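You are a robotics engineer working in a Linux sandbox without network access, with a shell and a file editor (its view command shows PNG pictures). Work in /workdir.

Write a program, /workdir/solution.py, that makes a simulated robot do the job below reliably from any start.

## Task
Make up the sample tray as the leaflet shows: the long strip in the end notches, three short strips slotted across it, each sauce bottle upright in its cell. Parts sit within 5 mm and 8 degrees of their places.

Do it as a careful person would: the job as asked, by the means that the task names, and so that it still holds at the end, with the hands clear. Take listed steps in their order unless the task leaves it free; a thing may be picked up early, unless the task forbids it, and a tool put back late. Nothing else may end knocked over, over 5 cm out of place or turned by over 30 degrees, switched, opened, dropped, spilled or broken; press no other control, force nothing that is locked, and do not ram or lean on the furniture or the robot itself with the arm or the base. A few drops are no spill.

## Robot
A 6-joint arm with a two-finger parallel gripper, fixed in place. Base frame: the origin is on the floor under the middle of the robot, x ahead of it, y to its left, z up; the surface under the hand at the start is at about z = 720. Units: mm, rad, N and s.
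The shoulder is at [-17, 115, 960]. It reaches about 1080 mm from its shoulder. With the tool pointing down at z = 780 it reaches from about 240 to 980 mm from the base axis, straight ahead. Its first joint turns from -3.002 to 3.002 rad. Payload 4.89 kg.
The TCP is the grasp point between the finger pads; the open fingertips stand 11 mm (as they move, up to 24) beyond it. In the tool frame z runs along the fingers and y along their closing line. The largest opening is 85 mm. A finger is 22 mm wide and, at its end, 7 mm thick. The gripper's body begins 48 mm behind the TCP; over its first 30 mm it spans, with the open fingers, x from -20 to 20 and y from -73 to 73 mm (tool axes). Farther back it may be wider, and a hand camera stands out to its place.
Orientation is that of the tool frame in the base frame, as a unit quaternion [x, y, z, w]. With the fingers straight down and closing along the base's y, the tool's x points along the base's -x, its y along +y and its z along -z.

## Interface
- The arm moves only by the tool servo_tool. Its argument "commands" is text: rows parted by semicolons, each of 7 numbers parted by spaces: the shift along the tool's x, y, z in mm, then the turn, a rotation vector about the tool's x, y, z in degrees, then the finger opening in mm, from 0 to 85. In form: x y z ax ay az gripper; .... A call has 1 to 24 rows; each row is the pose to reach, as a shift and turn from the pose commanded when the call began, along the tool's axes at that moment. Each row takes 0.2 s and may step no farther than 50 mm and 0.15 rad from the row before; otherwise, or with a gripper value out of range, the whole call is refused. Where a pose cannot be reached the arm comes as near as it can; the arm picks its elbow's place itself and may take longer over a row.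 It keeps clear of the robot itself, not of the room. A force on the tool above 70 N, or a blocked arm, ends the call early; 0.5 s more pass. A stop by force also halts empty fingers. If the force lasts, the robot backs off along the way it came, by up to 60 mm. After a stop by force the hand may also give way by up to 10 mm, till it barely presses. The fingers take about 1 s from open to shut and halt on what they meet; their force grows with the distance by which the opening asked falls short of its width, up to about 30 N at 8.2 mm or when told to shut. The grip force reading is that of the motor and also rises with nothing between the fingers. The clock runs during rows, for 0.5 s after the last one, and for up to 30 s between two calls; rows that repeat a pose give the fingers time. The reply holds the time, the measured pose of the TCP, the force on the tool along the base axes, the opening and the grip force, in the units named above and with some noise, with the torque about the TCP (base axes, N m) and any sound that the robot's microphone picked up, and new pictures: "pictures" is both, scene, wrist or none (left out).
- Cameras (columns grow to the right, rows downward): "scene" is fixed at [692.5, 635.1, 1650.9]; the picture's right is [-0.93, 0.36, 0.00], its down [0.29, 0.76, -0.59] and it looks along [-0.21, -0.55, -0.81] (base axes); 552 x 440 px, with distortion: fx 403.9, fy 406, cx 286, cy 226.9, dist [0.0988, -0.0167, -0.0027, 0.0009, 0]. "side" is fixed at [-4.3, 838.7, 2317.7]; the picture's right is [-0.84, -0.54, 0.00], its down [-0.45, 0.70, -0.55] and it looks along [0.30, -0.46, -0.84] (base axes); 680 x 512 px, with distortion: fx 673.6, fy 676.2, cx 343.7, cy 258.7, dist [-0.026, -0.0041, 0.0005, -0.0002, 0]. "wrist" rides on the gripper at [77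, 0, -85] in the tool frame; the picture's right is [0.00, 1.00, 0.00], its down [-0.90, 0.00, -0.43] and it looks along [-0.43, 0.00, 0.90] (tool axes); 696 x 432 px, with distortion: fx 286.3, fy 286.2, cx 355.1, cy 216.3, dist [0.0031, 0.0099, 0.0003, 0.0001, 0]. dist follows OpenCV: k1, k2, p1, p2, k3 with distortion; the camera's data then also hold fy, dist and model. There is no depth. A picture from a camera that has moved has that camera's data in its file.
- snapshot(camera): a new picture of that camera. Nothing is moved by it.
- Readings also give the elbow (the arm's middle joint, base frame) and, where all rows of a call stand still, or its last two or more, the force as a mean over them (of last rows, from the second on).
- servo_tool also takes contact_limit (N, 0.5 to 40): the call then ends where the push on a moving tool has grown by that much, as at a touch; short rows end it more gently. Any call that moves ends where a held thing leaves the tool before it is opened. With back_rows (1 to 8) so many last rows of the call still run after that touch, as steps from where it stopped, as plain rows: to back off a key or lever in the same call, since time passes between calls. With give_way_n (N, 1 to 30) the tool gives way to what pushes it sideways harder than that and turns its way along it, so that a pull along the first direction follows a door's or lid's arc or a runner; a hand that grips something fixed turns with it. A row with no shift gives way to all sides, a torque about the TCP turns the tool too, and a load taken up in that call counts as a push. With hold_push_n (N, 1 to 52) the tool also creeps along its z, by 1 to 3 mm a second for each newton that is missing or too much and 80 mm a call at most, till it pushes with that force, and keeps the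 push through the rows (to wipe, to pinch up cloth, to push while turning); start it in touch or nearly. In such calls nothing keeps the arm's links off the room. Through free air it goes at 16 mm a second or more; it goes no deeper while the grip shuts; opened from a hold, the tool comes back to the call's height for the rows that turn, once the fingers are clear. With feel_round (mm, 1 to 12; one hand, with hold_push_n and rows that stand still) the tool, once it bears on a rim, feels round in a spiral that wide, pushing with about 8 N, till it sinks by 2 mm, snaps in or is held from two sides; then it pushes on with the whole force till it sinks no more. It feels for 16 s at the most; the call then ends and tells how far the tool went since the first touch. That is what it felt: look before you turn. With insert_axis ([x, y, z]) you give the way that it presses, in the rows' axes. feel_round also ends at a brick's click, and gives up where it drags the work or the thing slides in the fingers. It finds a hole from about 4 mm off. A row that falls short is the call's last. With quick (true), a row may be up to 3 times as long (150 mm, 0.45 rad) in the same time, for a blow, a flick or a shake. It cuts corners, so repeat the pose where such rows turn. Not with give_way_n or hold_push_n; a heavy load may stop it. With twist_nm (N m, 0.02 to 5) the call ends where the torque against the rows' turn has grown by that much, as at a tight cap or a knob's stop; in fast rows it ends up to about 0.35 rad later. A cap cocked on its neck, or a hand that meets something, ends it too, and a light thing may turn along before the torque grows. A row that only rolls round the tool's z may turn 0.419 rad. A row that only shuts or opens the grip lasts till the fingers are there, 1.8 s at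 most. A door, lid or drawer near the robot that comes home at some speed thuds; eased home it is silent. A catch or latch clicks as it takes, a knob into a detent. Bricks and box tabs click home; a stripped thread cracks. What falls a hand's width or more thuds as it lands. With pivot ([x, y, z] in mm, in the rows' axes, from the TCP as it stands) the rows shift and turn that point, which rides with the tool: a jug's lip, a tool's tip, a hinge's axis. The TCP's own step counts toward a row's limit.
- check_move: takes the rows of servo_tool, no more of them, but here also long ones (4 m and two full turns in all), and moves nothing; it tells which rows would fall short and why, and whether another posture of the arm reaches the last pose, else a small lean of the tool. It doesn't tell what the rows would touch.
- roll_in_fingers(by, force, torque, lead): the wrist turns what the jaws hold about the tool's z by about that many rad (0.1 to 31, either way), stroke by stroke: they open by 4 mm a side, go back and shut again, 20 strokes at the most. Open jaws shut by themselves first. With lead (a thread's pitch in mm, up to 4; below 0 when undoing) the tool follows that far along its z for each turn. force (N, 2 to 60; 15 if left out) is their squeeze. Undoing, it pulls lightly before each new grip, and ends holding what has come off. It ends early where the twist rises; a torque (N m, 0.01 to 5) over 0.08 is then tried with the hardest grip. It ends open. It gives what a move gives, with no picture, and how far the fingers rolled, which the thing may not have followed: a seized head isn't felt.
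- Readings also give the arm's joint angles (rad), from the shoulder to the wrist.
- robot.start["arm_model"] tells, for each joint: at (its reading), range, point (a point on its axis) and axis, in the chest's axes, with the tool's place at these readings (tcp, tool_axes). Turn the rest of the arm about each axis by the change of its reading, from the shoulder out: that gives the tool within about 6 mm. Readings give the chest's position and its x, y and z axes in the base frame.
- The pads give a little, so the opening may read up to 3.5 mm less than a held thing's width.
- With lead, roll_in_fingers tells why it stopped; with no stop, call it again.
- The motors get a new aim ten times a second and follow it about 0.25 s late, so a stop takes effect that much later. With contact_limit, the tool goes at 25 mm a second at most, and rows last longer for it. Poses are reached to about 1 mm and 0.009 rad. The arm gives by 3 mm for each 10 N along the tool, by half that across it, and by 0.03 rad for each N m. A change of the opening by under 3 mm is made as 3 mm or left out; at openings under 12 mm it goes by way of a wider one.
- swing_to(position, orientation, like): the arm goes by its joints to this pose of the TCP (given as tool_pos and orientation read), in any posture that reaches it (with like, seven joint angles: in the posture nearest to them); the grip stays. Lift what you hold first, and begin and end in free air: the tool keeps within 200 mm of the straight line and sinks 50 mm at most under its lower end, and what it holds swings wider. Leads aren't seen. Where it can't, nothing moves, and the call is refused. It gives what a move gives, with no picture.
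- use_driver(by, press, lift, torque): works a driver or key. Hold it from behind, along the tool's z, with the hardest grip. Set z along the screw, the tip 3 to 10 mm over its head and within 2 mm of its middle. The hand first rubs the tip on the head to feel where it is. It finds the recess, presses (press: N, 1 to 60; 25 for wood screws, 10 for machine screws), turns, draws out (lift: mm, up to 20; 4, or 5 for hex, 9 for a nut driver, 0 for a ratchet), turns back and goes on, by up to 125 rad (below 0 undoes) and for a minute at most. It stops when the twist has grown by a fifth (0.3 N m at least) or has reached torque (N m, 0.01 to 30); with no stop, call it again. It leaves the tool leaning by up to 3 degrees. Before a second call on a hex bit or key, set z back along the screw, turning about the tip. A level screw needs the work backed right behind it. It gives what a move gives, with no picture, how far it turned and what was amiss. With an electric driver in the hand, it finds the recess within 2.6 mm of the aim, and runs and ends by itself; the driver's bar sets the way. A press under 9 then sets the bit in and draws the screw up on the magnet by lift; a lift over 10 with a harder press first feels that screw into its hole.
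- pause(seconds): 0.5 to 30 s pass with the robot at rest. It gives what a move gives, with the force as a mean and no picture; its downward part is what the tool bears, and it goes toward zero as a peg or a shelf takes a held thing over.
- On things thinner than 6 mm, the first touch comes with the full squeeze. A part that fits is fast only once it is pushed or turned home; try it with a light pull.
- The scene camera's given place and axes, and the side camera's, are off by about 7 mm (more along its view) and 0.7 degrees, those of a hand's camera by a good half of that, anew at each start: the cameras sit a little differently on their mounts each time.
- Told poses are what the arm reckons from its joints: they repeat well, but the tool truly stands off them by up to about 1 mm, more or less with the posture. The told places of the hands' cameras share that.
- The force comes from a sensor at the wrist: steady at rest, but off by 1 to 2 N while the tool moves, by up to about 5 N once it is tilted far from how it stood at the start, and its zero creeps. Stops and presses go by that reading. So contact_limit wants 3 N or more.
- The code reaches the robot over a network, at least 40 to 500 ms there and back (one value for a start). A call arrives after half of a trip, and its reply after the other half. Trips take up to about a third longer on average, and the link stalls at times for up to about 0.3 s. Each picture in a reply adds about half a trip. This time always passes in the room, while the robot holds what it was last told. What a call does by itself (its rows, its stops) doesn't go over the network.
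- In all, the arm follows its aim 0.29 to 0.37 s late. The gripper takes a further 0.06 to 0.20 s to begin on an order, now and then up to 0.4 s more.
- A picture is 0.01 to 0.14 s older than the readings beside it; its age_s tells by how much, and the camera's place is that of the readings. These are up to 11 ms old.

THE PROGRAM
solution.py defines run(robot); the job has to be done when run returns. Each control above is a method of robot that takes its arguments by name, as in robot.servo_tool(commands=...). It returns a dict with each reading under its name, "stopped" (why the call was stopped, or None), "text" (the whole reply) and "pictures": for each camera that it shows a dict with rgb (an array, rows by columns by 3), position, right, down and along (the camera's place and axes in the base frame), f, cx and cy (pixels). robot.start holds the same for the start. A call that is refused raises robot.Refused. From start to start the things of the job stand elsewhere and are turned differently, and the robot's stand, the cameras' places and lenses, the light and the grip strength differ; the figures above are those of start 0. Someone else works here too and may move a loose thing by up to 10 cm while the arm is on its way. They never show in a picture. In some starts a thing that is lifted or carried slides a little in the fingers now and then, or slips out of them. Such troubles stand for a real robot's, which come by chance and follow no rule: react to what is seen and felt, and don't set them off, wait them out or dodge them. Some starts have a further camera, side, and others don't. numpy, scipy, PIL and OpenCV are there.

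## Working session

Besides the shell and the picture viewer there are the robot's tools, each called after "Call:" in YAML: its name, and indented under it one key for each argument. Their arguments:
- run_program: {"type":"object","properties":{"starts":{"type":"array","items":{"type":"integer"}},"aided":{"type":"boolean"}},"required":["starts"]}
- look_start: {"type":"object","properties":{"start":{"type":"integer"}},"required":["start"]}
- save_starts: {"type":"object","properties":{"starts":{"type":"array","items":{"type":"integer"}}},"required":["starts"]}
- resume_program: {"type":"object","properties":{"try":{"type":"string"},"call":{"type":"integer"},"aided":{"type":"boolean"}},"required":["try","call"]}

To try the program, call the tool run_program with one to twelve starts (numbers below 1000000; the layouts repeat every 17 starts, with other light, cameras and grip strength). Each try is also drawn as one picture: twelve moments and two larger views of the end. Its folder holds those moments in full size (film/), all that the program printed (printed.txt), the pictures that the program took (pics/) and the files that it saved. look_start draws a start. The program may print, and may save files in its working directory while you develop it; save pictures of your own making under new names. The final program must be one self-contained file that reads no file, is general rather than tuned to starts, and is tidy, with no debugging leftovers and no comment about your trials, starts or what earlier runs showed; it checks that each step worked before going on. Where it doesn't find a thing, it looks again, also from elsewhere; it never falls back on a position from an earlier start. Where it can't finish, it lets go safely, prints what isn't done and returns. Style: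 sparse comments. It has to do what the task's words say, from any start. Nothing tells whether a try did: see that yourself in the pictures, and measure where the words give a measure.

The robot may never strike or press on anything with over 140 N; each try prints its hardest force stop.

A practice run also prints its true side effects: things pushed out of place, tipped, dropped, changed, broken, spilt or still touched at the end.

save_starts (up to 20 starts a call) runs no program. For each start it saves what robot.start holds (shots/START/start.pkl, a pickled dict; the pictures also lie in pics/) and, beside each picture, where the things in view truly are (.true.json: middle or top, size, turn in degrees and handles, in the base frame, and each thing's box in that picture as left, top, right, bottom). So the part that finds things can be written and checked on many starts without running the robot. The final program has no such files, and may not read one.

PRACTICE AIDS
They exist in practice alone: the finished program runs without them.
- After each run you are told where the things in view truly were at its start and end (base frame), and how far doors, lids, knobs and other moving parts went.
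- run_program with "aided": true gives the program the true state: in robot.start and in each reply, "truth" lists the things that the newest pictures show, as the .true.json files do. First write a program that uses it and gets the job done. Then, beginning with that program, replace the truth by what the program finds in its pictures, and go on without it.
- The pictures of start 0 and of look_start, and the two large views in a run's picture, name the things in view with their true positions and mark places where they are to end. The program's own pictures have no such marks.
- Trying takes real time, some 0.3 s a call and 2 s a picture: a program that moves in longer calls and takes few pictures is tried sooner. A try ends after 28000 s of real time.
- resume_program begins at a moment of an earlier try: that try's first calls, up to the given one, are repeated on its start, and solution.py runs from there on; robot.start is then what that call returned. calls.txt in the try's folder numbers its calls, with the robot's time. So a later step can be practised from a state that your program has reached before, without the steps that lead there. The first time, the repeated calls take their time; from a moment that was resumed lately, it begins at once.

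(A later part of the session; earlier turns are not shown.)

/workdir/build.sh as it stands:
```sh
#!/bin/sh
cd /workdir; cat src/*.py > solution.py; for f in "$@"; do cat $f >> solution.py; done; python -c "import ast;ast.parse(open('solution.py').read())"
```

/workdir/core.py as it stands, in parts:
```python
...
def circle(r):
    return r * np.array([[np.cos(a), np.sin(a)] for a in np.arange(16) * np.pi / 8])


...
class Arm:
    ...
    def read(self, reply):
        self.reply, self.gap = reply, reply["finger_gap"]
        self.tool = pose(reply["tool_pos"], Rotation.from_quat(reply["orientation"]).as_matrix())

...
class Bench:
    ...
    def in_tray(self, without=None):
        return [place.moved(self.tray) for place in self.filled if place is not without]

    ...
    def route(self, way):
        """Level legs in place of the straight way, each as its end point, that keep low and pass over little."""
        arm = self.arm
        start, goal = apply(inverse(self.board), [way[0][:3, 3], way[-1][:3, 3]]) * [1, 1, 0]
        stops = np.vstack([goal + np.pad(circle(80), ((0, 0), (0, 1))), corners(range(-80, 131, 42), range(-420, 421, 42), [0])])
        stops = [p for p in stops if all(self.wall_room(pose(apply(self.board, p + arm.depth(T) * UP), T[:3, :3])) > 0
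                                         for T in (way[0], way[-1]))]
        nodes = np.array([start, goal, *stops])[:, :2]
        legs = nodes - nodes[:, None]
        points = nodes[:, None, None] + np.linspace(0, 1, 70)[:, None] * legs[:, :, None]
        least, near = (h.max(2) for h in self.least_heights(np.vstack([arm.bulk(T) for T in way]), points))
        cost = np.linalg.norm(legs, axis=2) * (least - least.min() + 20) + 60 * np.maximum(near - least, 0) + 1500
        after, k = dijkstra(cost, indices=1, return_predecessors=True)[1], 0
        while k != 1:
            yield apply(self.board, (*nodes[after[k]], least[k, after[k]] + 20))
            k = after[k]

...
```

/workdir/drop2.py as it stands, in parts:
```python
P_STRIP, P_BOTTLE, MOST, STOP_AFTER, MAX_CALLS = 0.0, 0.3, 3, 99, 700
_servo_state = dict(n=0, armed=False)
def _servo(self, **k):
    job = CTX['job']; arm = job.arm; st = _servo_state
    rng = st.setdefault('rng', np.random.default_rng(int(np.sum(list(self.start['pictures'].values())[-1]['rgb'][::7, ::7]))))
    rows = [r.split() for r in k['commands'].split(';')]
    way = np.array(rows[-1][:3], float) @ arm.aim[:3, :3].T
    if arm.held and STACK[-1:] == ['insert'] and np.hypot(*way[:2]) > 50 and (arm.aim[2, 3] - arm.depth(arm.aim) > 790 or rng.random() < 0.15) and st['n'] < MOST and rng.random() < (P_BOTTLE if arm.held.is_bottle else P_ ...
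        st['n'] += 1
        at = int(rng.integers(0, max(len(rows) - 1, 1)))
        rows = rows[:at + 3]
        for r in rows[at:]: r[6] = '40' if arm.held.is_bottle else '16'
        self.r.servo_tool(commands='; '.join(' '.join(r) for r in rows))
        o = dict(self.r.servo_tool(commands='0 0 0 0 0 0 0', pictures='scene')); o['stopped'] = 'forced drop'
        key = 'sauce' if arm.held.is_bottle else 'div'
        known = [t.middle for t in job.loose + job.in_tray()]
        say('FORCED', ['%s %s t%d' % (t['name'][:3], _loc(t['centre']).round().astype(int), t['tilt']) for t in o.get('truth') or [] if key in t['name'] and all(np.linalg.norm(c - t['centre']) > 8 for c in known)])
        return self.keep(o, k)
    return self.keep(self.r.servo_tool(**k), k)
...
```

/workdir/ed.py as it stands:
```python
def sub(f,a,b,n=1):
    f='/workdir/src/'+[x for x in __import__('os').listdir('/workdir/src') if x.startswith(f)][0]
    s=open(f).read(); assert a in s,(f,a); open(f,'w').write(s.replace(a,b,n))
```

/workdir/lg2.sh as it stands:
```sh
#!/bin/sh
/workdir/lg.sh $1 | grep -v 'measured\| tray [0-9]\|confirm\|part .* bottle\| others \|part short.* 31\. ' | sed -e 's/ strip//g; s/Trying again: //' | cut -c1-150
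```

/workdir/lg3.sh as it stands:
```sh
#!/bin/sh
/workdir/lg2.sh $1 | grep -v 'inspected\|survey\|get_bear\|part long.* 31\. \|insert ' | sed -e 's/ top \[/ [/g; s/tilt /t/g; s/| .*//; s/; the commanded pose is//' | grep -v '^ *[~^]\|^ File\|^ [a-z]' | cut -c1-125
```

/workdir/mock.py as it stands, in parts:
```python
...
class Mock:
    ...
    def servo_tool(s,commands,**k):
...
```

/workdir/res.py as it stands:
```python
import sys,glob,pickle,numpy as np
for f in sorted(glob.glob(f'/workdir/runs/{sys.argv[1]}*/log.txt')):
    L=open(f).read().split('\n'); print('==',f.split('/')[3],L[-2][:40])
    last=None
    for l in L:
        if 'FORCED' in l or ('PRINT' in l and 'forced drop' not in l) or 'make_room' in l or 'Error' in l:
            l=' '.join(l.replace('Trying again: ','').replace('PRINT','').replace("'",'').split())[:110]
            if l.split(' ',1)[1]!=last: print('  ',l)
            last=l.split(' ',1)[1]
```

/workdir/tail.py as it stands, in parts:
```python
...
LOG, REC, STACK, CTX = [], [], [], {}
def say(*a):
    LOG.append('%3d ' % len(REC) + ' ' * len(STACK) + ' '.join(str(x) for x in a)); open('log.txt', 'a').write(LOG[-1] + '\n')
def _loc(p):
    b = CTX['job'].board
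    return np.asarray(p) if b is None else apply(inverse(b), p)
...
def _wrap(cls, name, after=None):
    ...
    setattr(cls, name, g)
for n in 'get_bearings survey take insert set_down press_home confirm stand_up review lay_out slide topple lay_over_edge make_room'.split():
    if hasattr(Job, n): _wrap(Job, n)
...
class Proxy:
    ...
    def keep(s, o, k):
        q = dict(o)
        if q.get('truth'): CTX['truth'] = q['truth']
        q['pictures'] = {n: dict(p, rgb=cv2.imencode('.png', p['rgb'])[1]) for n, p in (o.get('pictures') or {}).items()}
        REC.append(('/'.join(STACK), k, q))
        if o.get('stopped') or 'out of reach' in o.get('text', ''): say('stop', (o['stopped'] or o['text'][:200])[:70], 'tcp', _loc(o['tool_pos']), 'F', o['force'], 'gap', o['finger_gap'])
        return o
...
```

Call:
run_program:
  starts: [1,9,13,4,17]
  aided: true

```text
start 1: the program ran to its end; ended at 551 s after 282 calls; force stops 0; side effects: none; picture: runs/023_start1/film.png
truly, at the start (base frame, mm): long divider strip middle [615.0, 417.0, 763.0], turned 0.0 degrees; short divider strip middle [585.0, 467.0, 763.0], turned 0.0 degrees; short divider strip middle [585.0, 517.0, 763.0], turned 0.0 degrees; short divider strip middle [585.0, 567.0, 763.0], turned 0.0 degrees; red sauce bottle middle [563.0, 76.0, 794.0], turned 105.0 degrees; yellow sauce bottle middle [501.0, -109.0, 794.0], turned -95.0 degrees; green sauce bottle middle [548.0, -201.0, 794.0], turned 146.0 degrees; white sauce bottle middle [703.0, -19.0, 794.0], turned 24.0 degrees; red sauce bottle middle [637.0, -235.0, 794.0], turned 37.0 degrees; yellow sauce bottle middle [690.0, -88.0, 794.0], turned -90.0 degrees; green sauce bottle middle [620.0, -94.0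, 794.0], turned -84.0 degrees; white sauce bottle middle [679.0, 51.0, 794.0], turned 176.0 degrees; bottle work board middle [625.0, 182.0, 733.0], turned -90.0 degrees; white sample tray middle [650.0, 182.0, 753.0], turned -90.0 degrees
truly, at the end (base frame, mm): long divider strip middle [650.0, 182.0, 765.0], turned 90.0 degrees; short divider strip middle [651.0, 135.0, 765.0], turned 0.0 degrees; short divider strip middle [650.0, 182.0, 765.0], turned 0.0 degrees; short divider strip middle [650.0, 229.0, 765.0], turned 0.0 degrees; red sauce bottle middle [674.0, 252.0, 798.0], turned 105.0 degrees; yellow sauce bottle middle [627.0, 159.0, 798.0], turned 176.0 degrees; green sauce bottle middle [626.0, 206.0, 798.0], turned 137.0 degrees; white sauce bottle middle [627.0, 253.0, 798.0], turned 22.0 degrees; red sauce bottle middle [627.0, 111.0, 798.0], turned 37.0 degrees; yellow sauce bottle middle [673.0, 206.0, 798.0], turned -90.0 degrees; green sauce bottle middle [673.0, 159.0, 798.0], turned -83.0 degrees; white sauce bottle middle [674.0, 112.0, 798.0], turned 175.0 degrees; white sample tray middle [650.0, 182.0, 753.0], turned -90.0 degrees; bottle work board middle [625.0, 182.0, 733.0], turned -90.0 degrees; sample tray leaflet middle [943.0, 89.0, 853.0], turned -76.0 degrees; rubber ball middle [710.0, -168.0, 754.0], turned -90.0 degrees
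truly, parts that move: lid left corner tab turns from 85 (shut) to 0 (open) degrees: -0 at the start, -0 to -0 on the way, -0 at the end; lid left corner tab turns from 85 (shut) to 0 (open) degrees: -0 at the start, -0 to -0 on the way, -0 at the end
Trying again: forced drop
Trying again: forced drop
The tray is made up.

start 9: the program ran to its end; ended at 751 s after 386 calls; force stops 0; side effects: none; picture: runs/023_start9/film.png
truly, at the start (base frame, mm): long divider strip middle [615.0, 367.0, 763.0], turned 0.0 degrees; short divider strip middle [585.0, 417.0, 763.0], turned 0.0 degrees; short divider strip middle [585.0, 467.0, 763.0], turned 0.0 degrees; short divider strip middle [585.0, 517.0, 763.0], turned 0.0 degrees; red sauce bottle middle [495.0, 141.0, 794.0], turned 91.0 degrees; yellow sauce bottle middle [488.0, -147.0, 794.0], turned 8.0 degrees; green sauce bottle middle [554.0, -227.0, 794.0], turned -115.0 degrees; white sauce bottle middle [504.0, 71.0, 794.0], turned -164.0 degrees; red sauce bottle middle [644.0, -246.0, 794.0], turned -19.0 degrees; yellow sauce bottle middle [706.0, -52.0, 794.0], turned 30.0 degrees; green sauce bottle middle [591.0, -122.0, 794.0], turned -166.0 degrees; white sauce bottle middle [557.0, -358.0, 740.0], turned 4.0 degrees; rubber ball middle [710.0, -218.0, 754.0], turned -90.0 degrees; white sample tray middle [650.0, 132.0, 753.0], turned -90.0 degrees; bottle work board middle [625.0, 132.0, 733.0], turned -90.0 degrees
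truly, at the end (base frame, mm): long divider strip middle [653.0, 132.0, 765.0], turned 90.0 degrees; short divider strip middle [653.0, 85.0, 765.0], turned 4.0 degrees; short divider strip middle [652.0, 132.0, 765.0], turned 2.0 degrees; short divider strip middle [652.0, 179.0, 765.0], turned 0.0 degrees; red sauce bottle middle [675.0, 202.0, 798.0], turned -42.0 degrees; yellow sauce bottle middle [630.0, 107.0, 798.0], turned 10.0 degrees; green sauce bottle middle [630.0, 155.0, 798.0], turned -113.0 degrees; white sauce bottle middle [677.0, 61.0, 798.0], turned -165.0 degrees; red sauce bottle middle [629.0, 61.0, 798.0], turned 94.0 degrees; yellow sauce bottle middle [675.0, 155.0, 798.0], turned 29.0 degrees; green sauce bottle middle [675.0, 109.0, 798.0], turned -162.0 degrees; white sauce bottle middle [630.0, 203.0, 798.0], turned 172.0 degrees; white sample tray middle [652.0, 132.0, 753.0], turned -90.0 degrees; bottle work board middle [625.0, 132.0, 733.0], turned -90.0 degrees; rubber ball middle [710.0, -218.0, 754.0], turned -90.0 degrees; sample tray leaflet middle [1006.0, 169.0, 853.0], turned -80.0 degrees
truly, parts that move: lid left corner tab turns from 85 (shut) to 0 (open) degrees: -0 at the start, -0 to -0 on the way, -0 at the end; lid left corner tab turns from 85 (shut) to 0 (open) degrees: -0 at the start, -0 to -0 on the way, -0 at the end
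Trying again: forced drop
Trying again: forced drop
Trying again: forced drop
The tray is made up.

start 13: the program ran to its end; ended at 821 s after 358 calls; force stops 0; side effects: none; picture: runs/023_start13/film.png
truly, at the start (base frame, mm): long divider strip middle [665.0, 417.0, 763.0], turned 0.0 degrees; short divider strip middle [635.0, 467.0, 763.0], turned 0.0 degrees; short divider strip middle [635.0, 517.0, 763.0], turned 0.0 degrees; short divider strip middle [635.0, 567.0, 763.0], turned 0.0 degrees; red sauce bottle middle [740.0, -8.0, 794.0], turned -90.0 degrees; yellow sauce bottle middle [530.0, -79.0, 794.0], turned -75.0 degrees; green sauce bottle middle [577.0, -231.0, 794.0], turned -30.0 degrees; white sauce bottle middle [655.0, -8.0, 794.0], turned -90.0 degrees; red sauce bottle middle [688.0, -324.0, 740.0], turned -1.0 degrees; yellow sauce bottle middle [740.0, -88.0, 794.0], turned -90.0 degrees; green sauce bottle middle [636.0, -86.0, 794.0], turned 75.0 degrees; white sauce bottle middle [568.0, 75.0, 794.0], turned 18.0 degrees; bottle work board middle [675.0, 182.0, 733.0], turned -90.0 degrees; white sample tray middle [700.0, 182.0, 753.0], turned -90.0 degrees
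truly, at the end (base frame, mm): long divider strip middle [700.0, 182.0, 765.0], turned 90.0 degrees; short divider strip middle [700.0, 135.0, 765.0], turned 0.0 degrees; short divider strip middle [700.0, 182.0, 765.0], turned 0.0 degrees; short divider strip middle [700.0, 229.0, 765.0], turned 0.0 degrees; red sauce bottle middle [724.0, 252.0, 798.0], turned -80.0 degrees; yellow sauce bottle middle [677.0, 159.0, 798.0], turned 17.0 degrees; green sauce bottle middle [678.0, 206.0, 798.0], turned -30.0 degrees; white sauce bottle middle [678.0, 253.0, 798.0], turned -90.0 degrees; red sauce bottle middle [676.0, 112.0, 798.0], turned 155.0 degrees; yellow sauce bottle middle [724.0, 206.0, 798.0], turned -90.0 degrees; green sauce bottle middle [723.0, 159.0, 798.0], turned 75.0 degrees; white sauce bottle middle [724.0, 112.0, 798.0], turned 16.0 degrees; white sample tray middle [700.0, 182.0, 753.0], turned -90.0 degrees; bottle work board middle [675.0, 182.0, 733.0], turned -90.0 degrees; sample tray leaflet middle [998.0, 65.0, 853.0], turned -102.0 degrees; rubber ball middle [760.0, -168.0, 754.0], turned -90.0 degrees
truly, parts that move: lid left corner tab turns from 85 (shut) to 0 (open) degrees: -0 at the start, -0 to -0 on the way, -0 at the end; lid left corner tab turns from 85 (shut) to 0 (open) degrees: -0 at the start, -0 to -0 on the way, -0 at the end
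Trying again: stopped in row 9: the held thing left the tool; the commanded pose is now th
Trying again: forced drop
Trying again: forced drop
Trying again: stopped in row 7: the held thing left the tool; the commanded pose is now th
Trying again: forced drop
The tray is made up.

start 4: the program ran to its end; ended at 657 s after 326 calls; force stops 0; side effects: none; picture: runs/023_start4/film.png
truly, at the start (base frame, mm): long divider strip middle [665.0, 417.0, 763.0], turned 0.0 degrees; short divider strip middle [635.0, 467.0, 763.0], turned 0.0 degrees; short divider strip middle [635.0, 517.0, 763.0], turned 0.0 degrees; short divider strip middle [635.0, 567.0, 763.0], turned 0.0 degrees; red sauce bottle middle [592.0, 208.0, 794.0], turned 108.0 degrees; yellow sauce bottle middle [555.0, -93.0, 794.0], turned -113.0 degrees; green sauce bottle middle [626.0, -265.0, 782.0], turned -78.0 degrees; white sauce bottle middle [738.0, 5.0, 794.0], turned -46.0 degrees; red sauce bottle middle [685.0, -198.0, 794.0], turned 77.0 degrees; yellow sauce bottle middle [756.0, -96.0, 794.0], turned -175.0 degrees; green sauce bottle middle [625.0, -133.0, 794.0], turned 169.0 degrees; white sauce bottle middle [551.0, 127.0, 794.0], turned 98.0 degrees; bottle work board middle [675.0, 182.0, 733.0], turned -90.0 degrees; white sample tray middle [700.0, 182.0, 753.0], turned -90.0 degrees
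truly, at the end (base frame, mm): long divider strip middle [699.0, 182.0, 765.0], turned 90.0 degrees; short divider strip middle [698.0, 135.0, 765.0], turned 0.0 degrees; short divider strip middle [699.0, 182.0, 765.0], turned 0.0 degrees; short divider strip middle [699.0, 229.0, 765.0], turned 0.0 degrees; red sauce bottle middle [722.0, 252.0, 798.0], turned 106.0 degrees; yellow sauce bottle middle [722.0, 206.0, 798.0], turned -111.0 degrees; green sauce bottle middle [674.0, 205.0, 798.0], turned 34.0 degrees; white sauce bottle middle [675.0, 252.0, 798.0], turned -46.0 degrees; red sauce bottle middle [674.0, 112.0, 798.0], turned 153.0 degrees; yellow sauce bottle middle [674.0, 159.0, 798.0], turned 173.0 degrees; green sauce bottle middle [722.0, 159.0, 798.0], turned 167.0 degrees; white sauce bottle middle [722.0, 111.0, 798.0], turned 100.0 degrees; white sample tray middle [699.0, 182.0, 753.0], turned -90.0 degrees; bottle work board middle [675.0, 182.0, 733.0], turned -90.0 degrees; rubber ball middle [760.0, -168.0, 754.0], turned -90.0 degrees; sample tray leaflet middle [1032.0, 280.0, 853.0], turned -102.0 degrees
truly, parts that move: lid left corner tab turns from 85 (shut) to 0 (open) degrees: -0 at the start, -0 to -0 on the way, -0 at the end; lid left corner tab turns from 85 (shut) to 0 (open) degrees: -0 at the start, -0 to -0 on the way, -0 at the end; lid left corner tab turns from 85 (shut) to 0 (open) degrees: -0 at the start, -0 to -0 on the way, -0 at the end
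Trying again: forced drop
Trying again: forced drop
Trying again: forced drop
The tray is made up.

start 17: the program ran to its end; ended at 1080 s after 435 calls; force stops 0; side effects: none; picture: runs/023_start17/film.png
truly, at the start (base frame, mm): long divider strip middle [565.0, 317.0, 763.0], turned 0.0 degrees; short divider strip middle [535.0, 367.0, 763.0], turned 0.0 degrees; short divider strip middle [535.0, 417.0, 763.0], turned 0.0 degrees; short divider strip middle [535.0, 467.0, 763.0], turned 0.0 degrees; red sauce bottle middle [446.0, 40.0, 794.0], turned 114.0 degrees; yellow sauce bottle middle [502.0, -177.0, 794.0], turned -17.0 degrees; green sauce bottle middle [603.0, -425.0, 740.0], turned -179.0 degrees; white sauce bottle middle [647.0, -102.0, 794.0], turned -38.0 degrees; red sauce bottle middle [562.0, -422.0, 740.0], turned -177.0 degrees; yellow sauce bottle middle [640.0, -188.0, 794.0], turned -90.0 degrees; green sauce bottle middle [573.0, -196.0, 794.0], turned 32.0 degrees; white sauce bottle middle [450.0, 125.0, 794.0], turned -85.0 degrees; rubber ball middle [660.0, -268.0, 754.0], turned -90.0 degrees
truly, at the end (base frame, mm): long divider strip middle [601.0, 82.0, 765.0], turned 90.0 degrees; short divider strip middle [601.0, 35.0, 765.0], turned 0.0 degrees; short divider strip middle [601.0, 82.0, 765.0], turned 0.0 degrees; short divider strip middle [601.0, 129.0, 765.0], turned 0.0 degrees; red sauce bottle middle [624.0, 152.0, 798.0], turned 113.0 degrees; yellow sauce bottle middle [625.0, 105.0, 798.0], turned -17.0 degrees; green sauce bottle middle [576.0, 105.0, 798.0], turned -173.0 degrees; white sauce bottle middle [577.0, 152.0, 798.0], turned -171.0 degrees; red sauce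 bottle middle [576.0, 11.0, 798.0], turned -30.0 degrees; yellow sauce bottle middle [577.0, 59.0, 798.0], turned -149.0 degrees; green sauce bottle middle [624.0, 58.0, 798.0], turned -19.0 degrees; white sauce bottle middle [623.0, 11.0, 798.0], turned -84.0 degrees; white sample tray middle [601.0, 82.0, 753.0], turned -90.0 degrees; bottle work board middle [575.0, 82.0, 733.0], turned -90.0 degrees; sample tray leaflet middle [939.0, 46.0, 853.0], turned -85.0 degrees; rubber ball middle [660.0, -268.0, 754.0], turned -90.0 degrees
truly, parts that move: lid left corner tab turns from 85 (shut) to 0 (open) degrees: -0 at the start, -0 to -0 on the way, -0 at the end; lid left corner tab turns from 85 (shut) to 0 (open) degrees: -0 at the start, -0 to -0 on the way, -0 at the end
Trying again: forced drop
Trying again: forced drop
Trying again: forced drop
Trying again: the hand did not get there
The tray is made up.
```

```bash
cd /workdir; python res.py 023
```

```text
== 023_start1 281 cpu 21 t 551 mem 295
   12 make_room long strip [25.4 -0.1 33. ] top [ 0 0 100] s=1.00 err [ 34.4 -234.7 2. ] tilt 0
   28 make_room short strip [ 25. -47.8 33. ] top [ 0 0 100] s=1.00 err [ 64.1 -332.4 2. ] tilt 0
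   47 make_room short strip [25.2 -0.5 33. ] top [ 0 0 100] s=1.00 err [-0.8 46.9 -0. ] tilt 0
   67 make_room short strip [25. 46.5 33. ] top [ 0 0 100] s=1.00 err [-1. 46.9 -0. ] tilt 0
   168 FORCED [gre [ -59 -207 20] t90]
   186 FORCED [yel [-109 1 20] t90]
   281 The tray is made up.
== 023_start13 356 cpu 94 t 820 mem 436
   12 make_room long strip [25.4 0.1 33. ] top [ 0 0 100] s=1.00 err [ 35.1 -234.8 2. ] tilt 0
   24 stopped in row 9: the held thing left the tool; the commanded pose is now the measured one
   46 make_room long strip [25.5 0.2 33. ] top [ 0 0 100] s=1.00 err [ 1.2 0.3 -38. ] tilt 2
   63 make_room short strip [ 24.9 -47.1 33. ] top [ 0 0 100] s=1.00 err [ 64.6 -332. 2. ] tilt 0
   80 make_room short strip [25.6 -0. 33. ] top [ 0 0 100] s=1.00 err [ 0.3 47.1 -0. ] tilt 0
   100 make_room short strip [25.3 46.7 33. ] top [ 0 0 100] s=1.00 err [-0. 46.9 0. ] tilt 0
   159 FORCED [yel [-145 -261 62] t0, gre [118 -54 62] t0]
   235 FORCED [yel [ -79 -119 20] t90]
   265 stopped in row 7: the held thing left the tool; the commanded pose is now the measured one
   326 FORCED [red [ -29 -250 62] t0]
   356 The tray is made up.
== 023_start17 433 cpu 35 t 1079 mem 294
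   12 make_room long strip [25.4 -0.1 33. ] top [ 0 0 100] s=1.00 err [ 35.3 -235.2 2. ] tilt 0
   29 make_room short strip [ 25.4 -47.3 33. ] top [ 0 0 100] s=1.00 err [ 65.4 -332.4 2. ] tilt 0
   46 make_room short strip [25.4 -0.3 33. ] top [ 0 0 100] s=1.00 err [ 0.3 46.6 0. ] tilt 0
   66 make_room short strip [25.6 46.7 33. ] top [ 0 0 100] s=1.00 err [-0.5 46.6 -0. ] tilt 0
   109 FORCED [yel [234 19 8] t90]
   140 FORCED [gre [ 5 -242 20] t90]
   174 FORCED [whi [-134 -16 20] t90]
   234 make_room red bottle [ -12.9 -504.4 8.5] top [ 5 -100 -1] s=0.98 err [ 0.4 -0.5 0.5] tilt 90
   287 the hand did not get there
   433 The tray is made up.
== 023_start4 324 cpu 27 t 657 mem 296
   12 make_room long strip [25.3 0.1 33. ] top [ 0 0 100] s=1.00 err [ 34.7 -235. 2. ] tilt 0
   30 make_room short strip [ 24.8 -47.2 33. ] top [ 0 0 100] s=1.00 err [ 64.3 -332.3 2. ] tilt 0
   47 make_room short strip [24.7 -0.1 33. ] top [ 0 0 100] s=1.00 err [ 0.1 46.8 -0. ] tilt 0
   67 make_room short strip [24.7 46.9 33. ] top [ 0 0 100] s=1.00 err [-0.9 47.8 -0. ] tilt 0
   109 FORCED [yel [186 8 16] t98]
   187 FORCED [gre [-90 -70 20] t90]
   203 FORCED [red [ 9 -210 20] t90]
   324 The tray is made up.
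== 023_start9 384 cpu 28 t 751 mem 295
   12 make_room long strip [25.5 0.2 33. ] top [ 0 0 100] s=1.00 err [ 34.8 -235.2 2. ] tilt 0
   29 make_room short strip [ 24.5 -47.6 33. ] top [ 0 0 100] s=1.00 err [ 63.8 -333. 2. ] tilt 0
   46 make_room short strip [24.4 -0.5 33. ] top [ 0 0 100] s=1.00 err [-0.2 46.1 -0. ] tilt 0
   66 make_room short strip [25. 46.3 33. ] top [ 0 0 100] s=1.00 err [-0.7 45.9 -0. ] tilt 0
   93 FORCED [red [-138 -14 20] t90]
   111 FORCED [red [197 10 11] t101]
   142 FORCED [gre [ 50 -70 66] t0]
   384 The tray is made up.
```

```bash
cd /workdir; sed -i "s/lay_over_edge make_room'.split()/lay_over_edge'.split()/" tail.py; cat >> tail.py <<'E'
_wrap(Job, 'make_room', lambda s, r, *a: r and say('make_room'))
E
./lg3.sh 023_start17 | awk '$1>=232' | grep -v "set_down\|stand_up\|row .* touch" | cut -c1-100 | head -32; ./lg3.sh 023_start9 | awk '$1>=93' | grep -v "set_down\|stand_up\|row .* touch" | cut -c1-80 | head -40
```

```text
234 make_room red bottle [ -12.9 -504.4 8.5] [ 5 -100 -1] s=0.98 err [ 0.4 -0.5 0.5] t90 
234 grip open 32 along 94 toolz [ 0. -2. -10.]
234 take red bottle [ -12.9 -504.4 8.5] [ 5 -100 -1] s=0.98 err [ 0.4 -0.5 0.5] t90 
253 grip open 57 along 50 toolz [-7. -0. -7.]
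253 take red bottle [ -25.3 -175.7 19.6] [100 0 1] s=0.95 err [ 0.7 0.2 -0.4] t90 
267 take red bottle [ -24.6 -175.8 62. ] s=0.81 err [0.5 0.1 0. ] 
284 grip open 34 along 102 toolz [ 8. 4. -4.]
284 take green bottle [ 9.4 -251.8 20.8] [-91 -41 -1] s=0.95 err [ 0.5 -0.8 0.8] t90 
287 stop t: 712.7
tool_pos: [535.9, -191.9, 760.8]
orientation: [0.822, 0.178, tcp [ -39.2 -273.8 28.8] F [1.4, 1.1, -2.9] gap 34.1
287 PRINT the hand did not get there
300 grip open 57 along 50 toolz [ 7. 3. -7.]
300 take green bottle [ 9.1 -251.7 21.1] [-91 -41 -1] s=0.95 err [ 0.2 -0.8 1.1] t90 
315 take green bottle [ -25. -243. 62.] s=0.60 err [ 1.1 -0.1 0. ] 
334 grip open 57 along 46 toolz [ -0. 0. -10.]
334 take green bottle [ 29.4 -507.3 7.5] [ 7 -100 0] s=0.98 err [ 0.7 -0.3 -0.5] t90 
350 grip open 57 along 50 toolz [ 0. 7. -7.]
350 take green bottle [ -23.9 -245.5 20.3] [ 0 -100 -1] s=0.91 err [ 0.2 -0.6 0.3] t90 
365 take green bottle [ -24.8 -245.3 62. ] s=0.64 err [ 1.3 -0.4 0. ] 
383 grip open 57 along 46 toolz [ 0. -0. -10.]
383 take yellow bottle [234.8 18.4 8.1] [ 62 -79 0] s=0.92 err [ 0.7 -0.5 0.1] t90 
399 grip open 57 along 50 toolz [-0. 7. -7.]
399 take yellow bottle [ -23.1 -244.5 19.4] [ 0 -100 -1] s=0.94 err [-0. -0.6 -0.6] t90 
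414 take yellow bottle [ -23.5 -245.5 62. ] s=0.91 err [ 0.6 -0.6 0. ] 
428 review
433 PRINT The tray is made up.
433 cpu 35 t 1079 mem 294
 93 FORCED ['red [-138 -14 20] t90']
 94 stop forced drop tcp [ -3.7 58.7 195.4] F [-0.4, -0.6, -0.2] gap 0.0
 94 PRINT forced drop
102 take red bottle [ 19.8 -377.8 62. ] s=0.72 err [ 0.3 -0.2 -0. ] 
111 FORCED ['red [197 10 11] t101']
112 stop forced drop tcp [ 48.9 71.1 194.5] F [0.2, -0.4, 0.4] gap 0.0
112 PRINT forced drop
120 take yellow bottle [ 81.7 -183.6 62. ] s=0.80 err [ 0.1 -0. 0. ] 
135 take green bottle [ -33.4 -253.5 62. ] s=0.62 err [0.1 0.1 0. ] 
142 FORCED ['gre [ 50 -70 66] t0']
143 stop forced drop tcp [ 49.9 -24.4 195.5] F [0.2, -0.2, -0.2] gap 0.0
143 PRINT forced drop
151 take green bottle [ 49.6 -69.5 66. ] s=0.68 err [-0. 0.2 -0. ] 
189 take white bottle [-120.4 -60.7 62. ] s=0.91 err [-0.1 -0.1 -0. ] 
204 take green bottle [ -70.5 -358.9 62. ] s=0.61 err [ 0. -0.4 -0. ] 
219 take yellow bottle [-136.4 -279. 62. ] s=0.78 err [ 0. -0.5 -0. ] 
236 grip open 57 along 46 toolz [ 0. 0. -10.]
236 take red bottle [-138.3 -14.4 18.6] [-76 -65 0] s=0.91 err [-0. -0.8 -1.4] t
252 grip open 57 along 46 toolz [ 0. -0. -10.]
252 take white bottle [ -67.6 -489.8 8.3] [ 7 -100 0] s=0.95 err [-0. -0.2 0.3] 
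269 grip open 57 along 50 toolz [ 0. 7. -7.]
269 take red bottle [ -27.6 -245.7 19.8] [ 0 -100 0] s=0.95 err [-0.1 -1.1 -0.2]
284 take red bottle [ -24.6 -244.7 62. ] s=0.73 err [-0.2 -0.1 0. ] 
301 grip open 57 along 50 toolz [ 0. 7. -7.]
301 take white bottle [ 47.8 -210.5 20. ] [ 0 -100 0] s=0.95 err [ 0.2 -0.8 -0. 
316 take white bottle [ -25.1 -244.6 62. ] s=0.89 err [-0.7 -0. 0. ] 
334 grip open 57 along 45 toolz [ -0. 0. -10.]
334 take red bottle [197.2 10. 8.6] [ 89 -41 -18] s=0.96 err [ 0.5 -0.4 -2.4] t1
350 grip open 57 along 50 toolz [ 0. 7. -7.]
350 take red bottle [ -23. -243.9 20. ] [ -1 -100 0] s=0.93 err [-0.6 -1.3 0. ] 
365 take red bottle [ -24.6 -244. 62. ] s=0.73 err [ 0.9 -0.4 0. ] 
379 review
384 PRINT The tray is made up.
384 cpu 28 t 751 mem 295
```

```bash
cd /workdir; python - <<'E'
from ed import sub
sub('e','circle(80)','circle(66)')
sub('e','(least - least.min() + 20) + 60 *','(least - least.min() + 10) + 50 *')
s=open('drop2.py').read()
s=s.replace("    if arm.held and STACK[-1:] == ['insert'] and np.hypot","""    if P_CELL and arm.held and arm.held.is_bottle and STACK[-1:] == ['insert'] and 'contact_limit' in k and st['n'] < MOST and rng.random() < P_CELL:
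        st['n'] += 1; a = rng.uniform(0, 6.3); d = rng.uniform(9, 18); x, y = d * np.cos(a), d * np.sin(a)
        self.r.servo_tool(commands='%.1f %.1f 0 0 0 0 0' % (x, y))
        self.r.servo_tool(commands='0 0 0 0 0 0 45'); self.r.pause(seconds=2)
        o = dict(self.r.servo_tool(commands='0 0 0 0 0 0 0', pictures='scene')); o['stopped'] = 'forced drop'
        known = [t.middle for t in job.loose + job.in_tray()]
        say('FORCED', ['%s %s t%d' % (t['name'][:3], _loc(t['centre']).round().astype(int), t['tilt']) for t in o.get('truth') or [] if 'sauce' in t['name'] and all(np.linalg.norm(c - t['centre']) > 8 for c in known)])
        return self.keep(o, k)
    if arm.held and STACK[-1:] == ['insert'] and np.hypot""")
s=s.replace("_servo_state = ","P_CELL = 0.4\n_servo_state = ")
open('drop2.py','w').write(s)
E
sed -i '2s/.*/P_STRIP, P_BOTTLE, MOST, STOP_AFTER, MAX_CALLS = 0.0, 0.0, 3, 99, 700/' drop2.py; python mock.py 020_start15 2>&1 | sed -e 's/ bottle at//; s/open 48 along 109 room [0-9.]* toolz [^|]*//' | cut -c1-150 | head -9;  ./build.sh tail.py drop2.py
```

```text
020_start15 12
short strip at [-40. 384.  31.] open 20 along 0 room 19.0 toolz [-0.  0. -1.] | -20,384@37 45,168@37 45,168@85 44,47@85 44,47@73 44,47@73 | room 14 re
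red [-127.   -1.   62.] | -80,0@20 -80,0@86 48,70@86 48,70@85 48,70@85 48,70@0 | room 24 reach 1 wall 162 t 0.3
yellow [  55. -143.   62.] | 129,-125@20 109,-1@20 109,-1@86 48,23@86 48,23@85 48,23@85 48,23@0 | room 16 reach 1 wall 91 t 0.3
green [ -11. -205.   62.] | 129,-125@20 109,-48@20 109,-48@86 48,-23@86 48,-23@85 48,-23@85 48,-23@0 | room 16 reach 1 wall 91 t 0.3
white [-111.   80.   62.] | -80,-42@20 -80,-42@98 48,-70@98 48,-70@85 48,-70@85 48,-70@0 | room 21 reach 1 wall 162 t 0.3
white [-107. -105.   62.] | -64,70@20 -64,70@86 1,70@86 1,70@85 1,70@85 1,70@0 | room 21 reach 1 wall 209 t 0.3
green [-121. -372.   62.] | -37,-336@20 -59,-1@20 -59,-1@86 1,23@86 1,23@85 1,23@85 1,23@0 | room 10 reach 1 wall 108 t 0.3
yellow [-105. -270.   62.] | -64,-23@20 -64,-23@86 1,-23@86 1,-23@85 1,-23@85 1,-23@0 | room 21 reach 1 wall 199 t 0.3
```

Call:
run_program:
  starts: [2,3,5,8]
  aided: true

```text
start 2: the program ran to its end; ended at 2727 s after 710 calls; force stops 0; side effects: none; picture: runs/024_start2/film.png
truly, at the start (base frame, mm): long divider strip middle [665.0, 317.0, 763.0], turned 0.0 degrees; short divider strip middle [635.0, 367.0, 763.0], turned 0.0 degrees; short divider strip middle [635.0, 417.0, 763.0], turned 0.0 degrees; short divider strip middle [635.0, 467.0, 763.0], turned 0.0 degrees; red sauce bottle middle [597.0, -65.0, 794.0], turned -179.0 degrees; yellow sauce bottle middle [537.0, -156.0, 794.0], turned 0.0 degrees; green sauce bottle middle [595.0, -325.0, 794.0], turned 166.0 degrees; white sauce bottle middle [528.0, -6.0, 794.0], turned 2.0 degrees; red sauce bottle middle [677.0, -292.0, 794.0], turned -143.0 degrees; yellow sauce bottle middle [741.0, -96.0, 794.0], turned 80.0 degrees; green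 sauce bottle middle [655.0, -188.0, 794.0], turned -90.0 degrees; white sauce bottle middle [578.0, 141.0, 794.0], turned 16.0 degrees; bottle work board middle [675.0, 82.0, 733.0], turned -90.0 degrees; white sample tray middle [700.0, 82.0, 753.0], turned -90.0 degrees
truly, at the end (base frame, mm): long divider strip middle [701.0, 90.0, 765.0], turned -89.0 degrees; short divider strip middle [702.0, 44.0, 765.0], turned -179.0 degrees; short divider strip middle [701.0, 91.0, 765.0], turned 1.0 degrees; short divider strip middle [700.0, 137.0, 765.0], turned -13.0 degrees; red sauce bottle middle [574.0, -79.0, 752.0], turned 119.0 degrees; yellow sauce bottle middle [537.0, -156.0, 794.0], turned 0.0 degrees; green sauce bottle middle [595.0, -325.0, 794.0], turned 166.0 degrees; white sauce bottle middle [528.0, -6.0, 794.0], turned 2.0 degrees; red sauce bottle middle [686.0, -126.0, 794.0], turned 111.0 degrees; yellow sauce bottle middle [741.0, -96.0, 794.0], turned 80.0 degrees; green sauce bottle middle [655.0, -188.0, 794.0], turned -90.0 degrees; white sauce bottle middle [578.0, 141.0, 794.0], turned 16.0 degrees; lid left corner tab middle [475.0, 797.0, 644.0], turned to -0.0 degrees (shut 85.0, open 0.0); lid left corner tab middle [477.0, 797.0, 638.0], turned to -0.0 degrees (shut 85.0, open 0.0); lid left corner tab middle [475.0, 798.0, 634.0], turned to -0.1 degrees (shut 85.0, open 0.0); lid left corner tab middle [473.0, 796.0, 630.0], turned to -0.1 degrees (shut 85.0, open 0.0)
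truly, parts that move: lid left corner tab turns from 85 (shut) to 0 (open) degrees: -0 at the start, -0 to -0 on the way, -0 at the end; lid left corner tab turns from 85 (shut) to 0 (open) degrees: -0 at the start, -0 to -0 on the way, -0 at the end; lid left corner tab turns from 85 (shut) to 0 (open) degrees: -0.1 at the start, -0.1 to -0.1 on the way, -0.1 at the end; lid left corner tab turns from 85 (shut) to 0 (open) degrees: -0.1 at the start, -0.1 to -0.1 on the way, -0.1 at the end
Trying again: the short strip slipped out
Trying again: forced drop
Trying again: forced drop
Trying again: forced drop
Trying again: no short strip is to be seen
, line 650, in send
    self.read(self.robot.servo_tool(commands="; ".join(" ".join(f"{v:.3f}" for v in row) for row in rows), **options))
              ~~~~~~~~~~~~~~~~~~~~~^^^^^^^^^^^^^^^^^^^^^^^^^^^^^^^^^^^^^^^^^^^^^^^^^^^^^^^^^^^^^^^^^^^^^^^^^^^^^^^^^^
  File "solution.py", line 1567, in _servo
    return self.keep(self.r.servo_tool(**k), k)
           ~~~~~~~~~^^^^^^^^^^^^^^^^^^^^^^^^^^^
  File "solution.py", line 1534, in _limit
    if len(REC) > MAX_CALLS: raise RuntimeError('too many calls')
                             ^^^^^^^^^^^^^^^^^^^^^^^^^^^^^^^^^^^^
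RuntimeError: too many calls

start 3: the program ran to its end; ended at 2752 s after 704 calls; force stops 0; side effects: none; picture: runs/024_start3/film.png
truly, at the start (base frame, mm): long divider strip middle [615.0, 367.0, 763.0], turned 0.0 degrees; short divider strip middle [585.0, 417.0, 763.0], turned 0.0 degrees; short divider strip middle [585.0, 467.0, 763.0], turned 0.0 degrees; short divider strip middle [585.0, 517.0, 763.0], turned 0.0 degrees; red sauce bottle middle [494.0, 185.0, 794.0], turned 142.0 degrees; yellow sauce bottle middle [513.0, -77.0, 794.0], turned 120.0 degrees; green sauce bottle middle [528.0, -267.0, 794.0], turned 111.0 degrees; white sauce bottle middle [560.0, 35.0, 794.0], turned 94.0 degrees; red sauce bottle middle [605.0, -218.0, 794.0], turned -90.0 degrees; yellow sauce bottle middle [700.0, -47.0, 794.0], turned -129.0 degrees; green sauce bottle middle [580.0, -89.0, 794.0], turned -174.0 degrees; white sauce bottle middle [635.0, -18.0, 794.0], turned 170.0 degrees; white sample tray middle [650.0, 132.0, 753.0], turned -90.0 degrees; bottle work board middle [625.0, 132.0, 733.0], turned -90.0 degrees
truly, at the end (base frame, mm): long divider strip middle [649.0, 133.0, 765.0], turned -90.0 degrees; short divider strip middle [649.0, 87.0, 765.0], turned 0.0 degrees; short divider strip middle [649.0, 134.0, 765.0], turned 0.0 degrees; short divider strip middle [649.0, 180.0, 765.0], turned -14.0 degrees; red sauce bottle middle [817.0, 198.0, 743.0], turned 77.0 degrees; yellow sauce bottle middle [513.0, -77.0, 794.0], turned 120.0 degrees; green sauce bottle middle [528.0, -267.0, 794.0], turned 111.0 degrees; white sauce bottle middle [560.0, 35.0, 794.0], turned 94.0 degrees; red sauce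 bottle middle [605.0, -218.0, 794.0], turned -90.0 degrees; yellow sauce bottle middle [700.0, -47.0, 794.0], turned -129.0 degrees; green sauce bottle middle [580.0, -89.0, 794.0], turned -174.0 degrees; white sauce bottle middle [635.0, -18.0, 794.0], turned 170.0 degrees; white sample tray middle [650.0, 134.0, 753.0], turned -90.0 degrees; bottle work board middle [625.0, 132.0, 733.0], turned -90.0 degrees; sample tray leaflet middle [990.0, 196.0, 853.0], turned -103.0 degrees
truly, parts that move: lid left corner tab turns from 85 (shut) to 0 (open) degrees: -0 at the start, -0 to -0 on the way, -0 at the end; lid left corner tab turns from 85 (shut) to 0 (open) degrees: -0 at the start, -0 to -0 on the way, -0 at the end; lid left corner tab turns from 85 (shut) to 0 (open) degrees: -0 at the start, -0 to -0 on the way, -0 at the end; lid left corner tab turns from 85 (shut) to 0 (open) degrees: -0.1 at the start, -0.1 to -0.1 on the way, -0.1 at the end; lid left corner tab turns from 85 (shut) to 0 (open) degrees: 0 at the start, 0 to 0 on the way, 0 at the end; lid left corner tab turns from 85 (shut) to 0 (open) degrees: -0.1 at the start, -0.1 to -0.1 on the way, -0.1 at the end
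Trying again: the long strip does not go in
Trying again: the long strip slipped out
Trying again: forced drop
Trying again: no short strip is to be seen
Trying again: no short strip is to be seen
, line 650, in send
    self.read(self.robot.servo_tool(commands="; ".join(" ".join(f"{v:.3f}" for v in row) for row in rows), **options))
              ~~~~~~~~~~~~~~~~~~~~~^^^^^^^^^^^^^^^^^^^^^^^^^^^^^^^^^^^^^^^^^^^^^^^^^^^^^^^^^^^^^^^^^^^^^^^^^^^^^^^^^^
  File "solution.py", line 1567, in _servo
    return self.keep(self.r.servo_tool(**k), k)
           ~~~~~~~~~^^^^^^^^^^^^^^^^^^^^^^^^^^^
  File "solution.py", line 1534, in _limit
    if len(REC) > MAX_CALLS: raise RuntimeError('too many calls')
                             ^^^^^^^^^^^^^^^^^^^^^^^^^^^^^^^^^^^^
RuntimeError: too many calls

start 5: the program ran to its end; ended at 2937 s after 704 calls; force stops 0; side effects: none; picture: runs/024_start5/film.png
truly, at the start (base frame, mm): long divider strip middle [765.0, 417.0, 763.0], turned 0.0 degrees; short divider strip middle [735.0, 467.0, 763.0], turned 0.0 degrees; short divider strip middle [735.0, 517.0, 763.0], turned 0.0 degrees; short divider strip middle [735.0, 567.0, 763.0], turned 0.0 degrees; red sauce bottle middle [682.0, 181.0, 794.0], turned 34.0 degrees; yellow sauce bottle middle [633.0, -98.0, 794.0], turned 66.0 degrees; green sauce bottle middle [709.0, -260.0, 782.0], turned -2.0 degrees; white sauce bottle middle [635.0, 268.0, 794.0], turned 106.0 degrees; red sauce bottle middle [790.0, -224.0, 794.0], turned -143.0 degrees; yellow sauce bottle middle [746.0, 17.0, 794.0], turned 9.0 degrees; green sauce bottle middle [755.0, -88.0, 794.0], turned -90.0 degrees; white sauce bottle middle [648.0, 106.0, 794.0], turned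 -16.0 degrees
truly, at the end (base frame, mm): long divider strip middle [801.0, 181.0, 765.0], turned 90.0 degrees; short divider strip middle [801.0, 135.0, 765.0], turned 0.0 degrees; short divider strip middle [801.0, 182.0, 765.0], turned 0.0 degrees; short divider strip middle [801.0, 228.0, 765.0], turned -16.0 degrees; red sauce bottle middle [829.0, 229.0, 817.0], turned 21.0 degrees; yellow sauce bottle middle [633.0, -98.0, 794.0], turned 66.0 degrees; green sauce bottle middle [709.0, -260.0, 782.0], turned -2.0 degrees; white sauce bottle middle [635.0, 268.0, 794.0], turned 106.0 degrees; red sauce bottle middle [790.0, -224.0, 794.0], turned -143.0 degrees; yellow sauce bottle middle [746.0, 17.0, 794.0], turned 9.0 degrees; green sauce bottle middle [755.0, -88.0, 794.0], turned -90.0 degrees; white sauce bottle middle [648.0, 106.0, 794.0], turned -16.0 degrees; white sample tray middle [801.0, 182.0, 753.0], turned -90.0 degrees; bottle work board middle [775.0, 182.0, 733.0], turned -90.0 degrees; sample tray leaflet middle [1117.0, 168.0, 853.0], turned -94.0 degrees
truly, parts that move: lid left corner tab turns from 85 (shut) to 0 (open) degrees: -0 at the start, -0 to -0 on the way, -0 at the end; lid left corner tab turns from 85 (shut) to 0 (open) degrees: -0 at the start, -0 to -0 on the way, -0 at the end; lid front flap turns from 74 (shut) to 0 (open) degrees: 16.5 at the start, 16.5 to 16.5 on the way, 16.5 at the end; lid front flap turns from 74 (shut) to 0 (open) degrees: 9.6 at the start, 9.6 to 9.6 on the way, 9.6 at the end; lid left corner tab turns from 85 (shut) to 0 (open) degrees: -0.1 at the start, -0.1 to -0.1 on the way, -0.1 at the end; lid left corner tab turns from 85 (shut) to 0 (open) degrees: -0.1 at the start, -0.1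 to -0.1 on the way, -0.1 at the end
Trying again: stopped in row 2: the held thing left the tool; the commanded pose is now th
Trying again: forced drop
Trying again: no short strip is to be seen
Trying again: no short strip is to be seen
Trying again: no short strip is to be seen
, line 650, in send
    self.read(self.robot.servo_tool(commands="; ".join(" ".join(f"{v:.3f}" for v in row) for row in rows), **options))
              ~~~~~~~~~~~~~~~~~~~~~^^^^^^^^^^^^^^^^^^^^^^^^^^^^^^^^^^^^^^^^^^^^^^^^^^^^^^^^^^^^^^^^^^^^^^^^^^^^^^^^^^
  File "solution.py", line 1567, in _servo
    return self.keep(self.r.servo_tool(**k), k)
           ~~~~~~~~~^^^^^^^^^^^^^^^^^^^^^^^^^^^
  File "solution.py", line 1534, in _limit
    if len(REC) > MAX_CALLS: raise RuntimeError('too many calls')
                             ^^^^^^^^^^^^^^^^^^^^^^^^^^^^^^^^^^^^
RuntimeError: too many calls

start 8: the program ran to its end; ended at 819 s after 403 calls; force stops 1, the hardest at 70 N; side effects: none; picture: runs/024_start8/film.png
truly, at the start (base frame, mm): long divider strip middle [715.0, 367.0, 763.0], turned 0.0 degrees; short divider strip middle [685.0, 417.0, 763.0], turned 0.0 degrees; short divider strip middle [685.0, 467.0, 763.0], turned 0.0 degrees; short divider strip middle [685.0, 517.0, 763.0], turned 0.0 degrees; red sauce bottle middle [705.0, -61.0, 794.0], turned -23.0 degrees; yellow sauce bottle middle [620.0, -138.0, 794.0], turned -90.0 degrees; green sauce bottle middle [646.0, -246.0, 794.0], turned -132.0 degrees; white sauce bottle middle [641.0, 88.0, 794.0], turned 6.0 degrees; red sauce bottle middle [675.0, -317.0, 782.0], turned 122.0 degrees; yellow sauce bottle middle [781.0, -146.0, 794.0], turned 96.0 degrees; green sauce bottle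 middle [716.0, -188.0, 794.0], turned -61.0 degrees; white sauce bottle middle [795.0, -6.0, 794.0], turned -134.0 degrees; white sample tray middle [750.0, 132.0, 753.0], turned -90.0 degrees; bottle work board middle [725.0, 132.0, 733.0], turned -90.0 degrees
truly, at the end (base frame, mm): long divider strip middle [750.0, 132.0, 765.0], turned 90.0 degrees; short divider strip middle [750.0, 84.0, 765.0], turned -3.0 degrees; short divider strip middle [749.0, 131.0, 765.0], turned 2.0 degrees; short divider strip middle [749.0, 178.0, 765.0], turned 0.0 degrees; red sauce bottle middle [773.0, 202.0, 798.0], turned -22.0 degrees; yellow sauce bottle middle [773.0, 154.0, 798.0], turned -91.0 degrees; green sauce bottle middle [773.0, 108.0, 798.0], turned -133.0 degrees; white sauce bottle middle [773.0, 61.0, 798.0], turned -8.0 degrees; red sauce bottle middle [726.0, 60.0, 798.0], turned 122.0 degrees; yellow sauce bottle middle [726.0, 108.0, 798.0], turned 103.0 degrees; green sauce bottle middle [726.0, 155.0, 798.0], turned -46.0 degrees; white sauce bottle middle [725.0, 202.0, 798.0], turned -134.0 degrees; white sample tray middle [750.0, 131.0, 753.0], turned -90.0 degrees; bottle work board middle [725.0, 132.0, 733.0], turned -90.0 degrees; sample tray leaflet middle [1057.0, 215.0, 853.0], turned -97.0 degrees; rubber ball middle [810.0, -218.0, 754.0], turned -90.0 degrees
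truly, parts that move: lid left corner tab turns from 85 (shut) to 0 (open) degrees: -0 at the start, -0 to -0 on the way, -0 at the end; lid left corner tab turns from 85 (shut) to 0 (open) degrees: -0 at the start, -0 to -0 on the way, -0 at the end; lid left corner tab turns from 85 (shut) to 0 (open) degrees: -0 at the start, -0 to -0 on the way, -0 at the end
Trying again: forced drop
Trying again: forced drop
Trying again: forced drop
Trying again: stopped in row 4: the force on the tool passed its limit at 70 N (the readin
Trying again: the fingers met something short of the green bottle
The tray is made up.
```

```bash
cd /workdir; python res.py 024
```

```text
== 024_start2 701 cpu 1059 t 2724 mem 607
   37 the short strip slipped out
   116 FORCED [red [ 49 55 124] t0, whi [-147 -88 62] t0]
   142 FORCED [red [ 60 61 123] t3]
   169 FORCED [red [54 45 84] t50]
   208 no short strip is to be seen
   if len(REC) > MAX_CALLS: raise RuntimeError(too many calls)
   RuntimeError: too many calls
== 024_start3 701 cpu 1265 t 2749 mem 650
   61 the long strip does not go in
   64 the long strip slipped out
   160 FORCED [red [192 65 11] t103]
   197 no short strip is to be seen
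   487 the hand did not get there
   530 no short strip is to be seen
   if len(REC) > MAX_CALLS: raise RuntimeError(too many calls)
   RuntimeError: too many calls
== 024_start5 701 cpu 1526 t 2935 mem 636
   59 stopped in row 2: the held thing left the tool; the commanded pose is now the measured one
   122 FORCED [red [55 46 85] t44]
   159 no short strip is to be seen
   if len(REC) > MAX_CALLS: raise RuntimeError(too many calls)
   RuntimeError: too many calls
== 024_start8 395 cpu 38 t 819 mem 298
   114 FORCED [yel [ 65 12 123] t3]
   157 FORCED [gre [191 28 8] t90]
   193 FORCED [whi [ 38 -64 124] t0]
   299 stopped in row 4: the force on the tool passed its limit at 70 N (the readings are from after the stop); t
   315 the fingers met something short of the green bottle
   395 The tray is made up.
```

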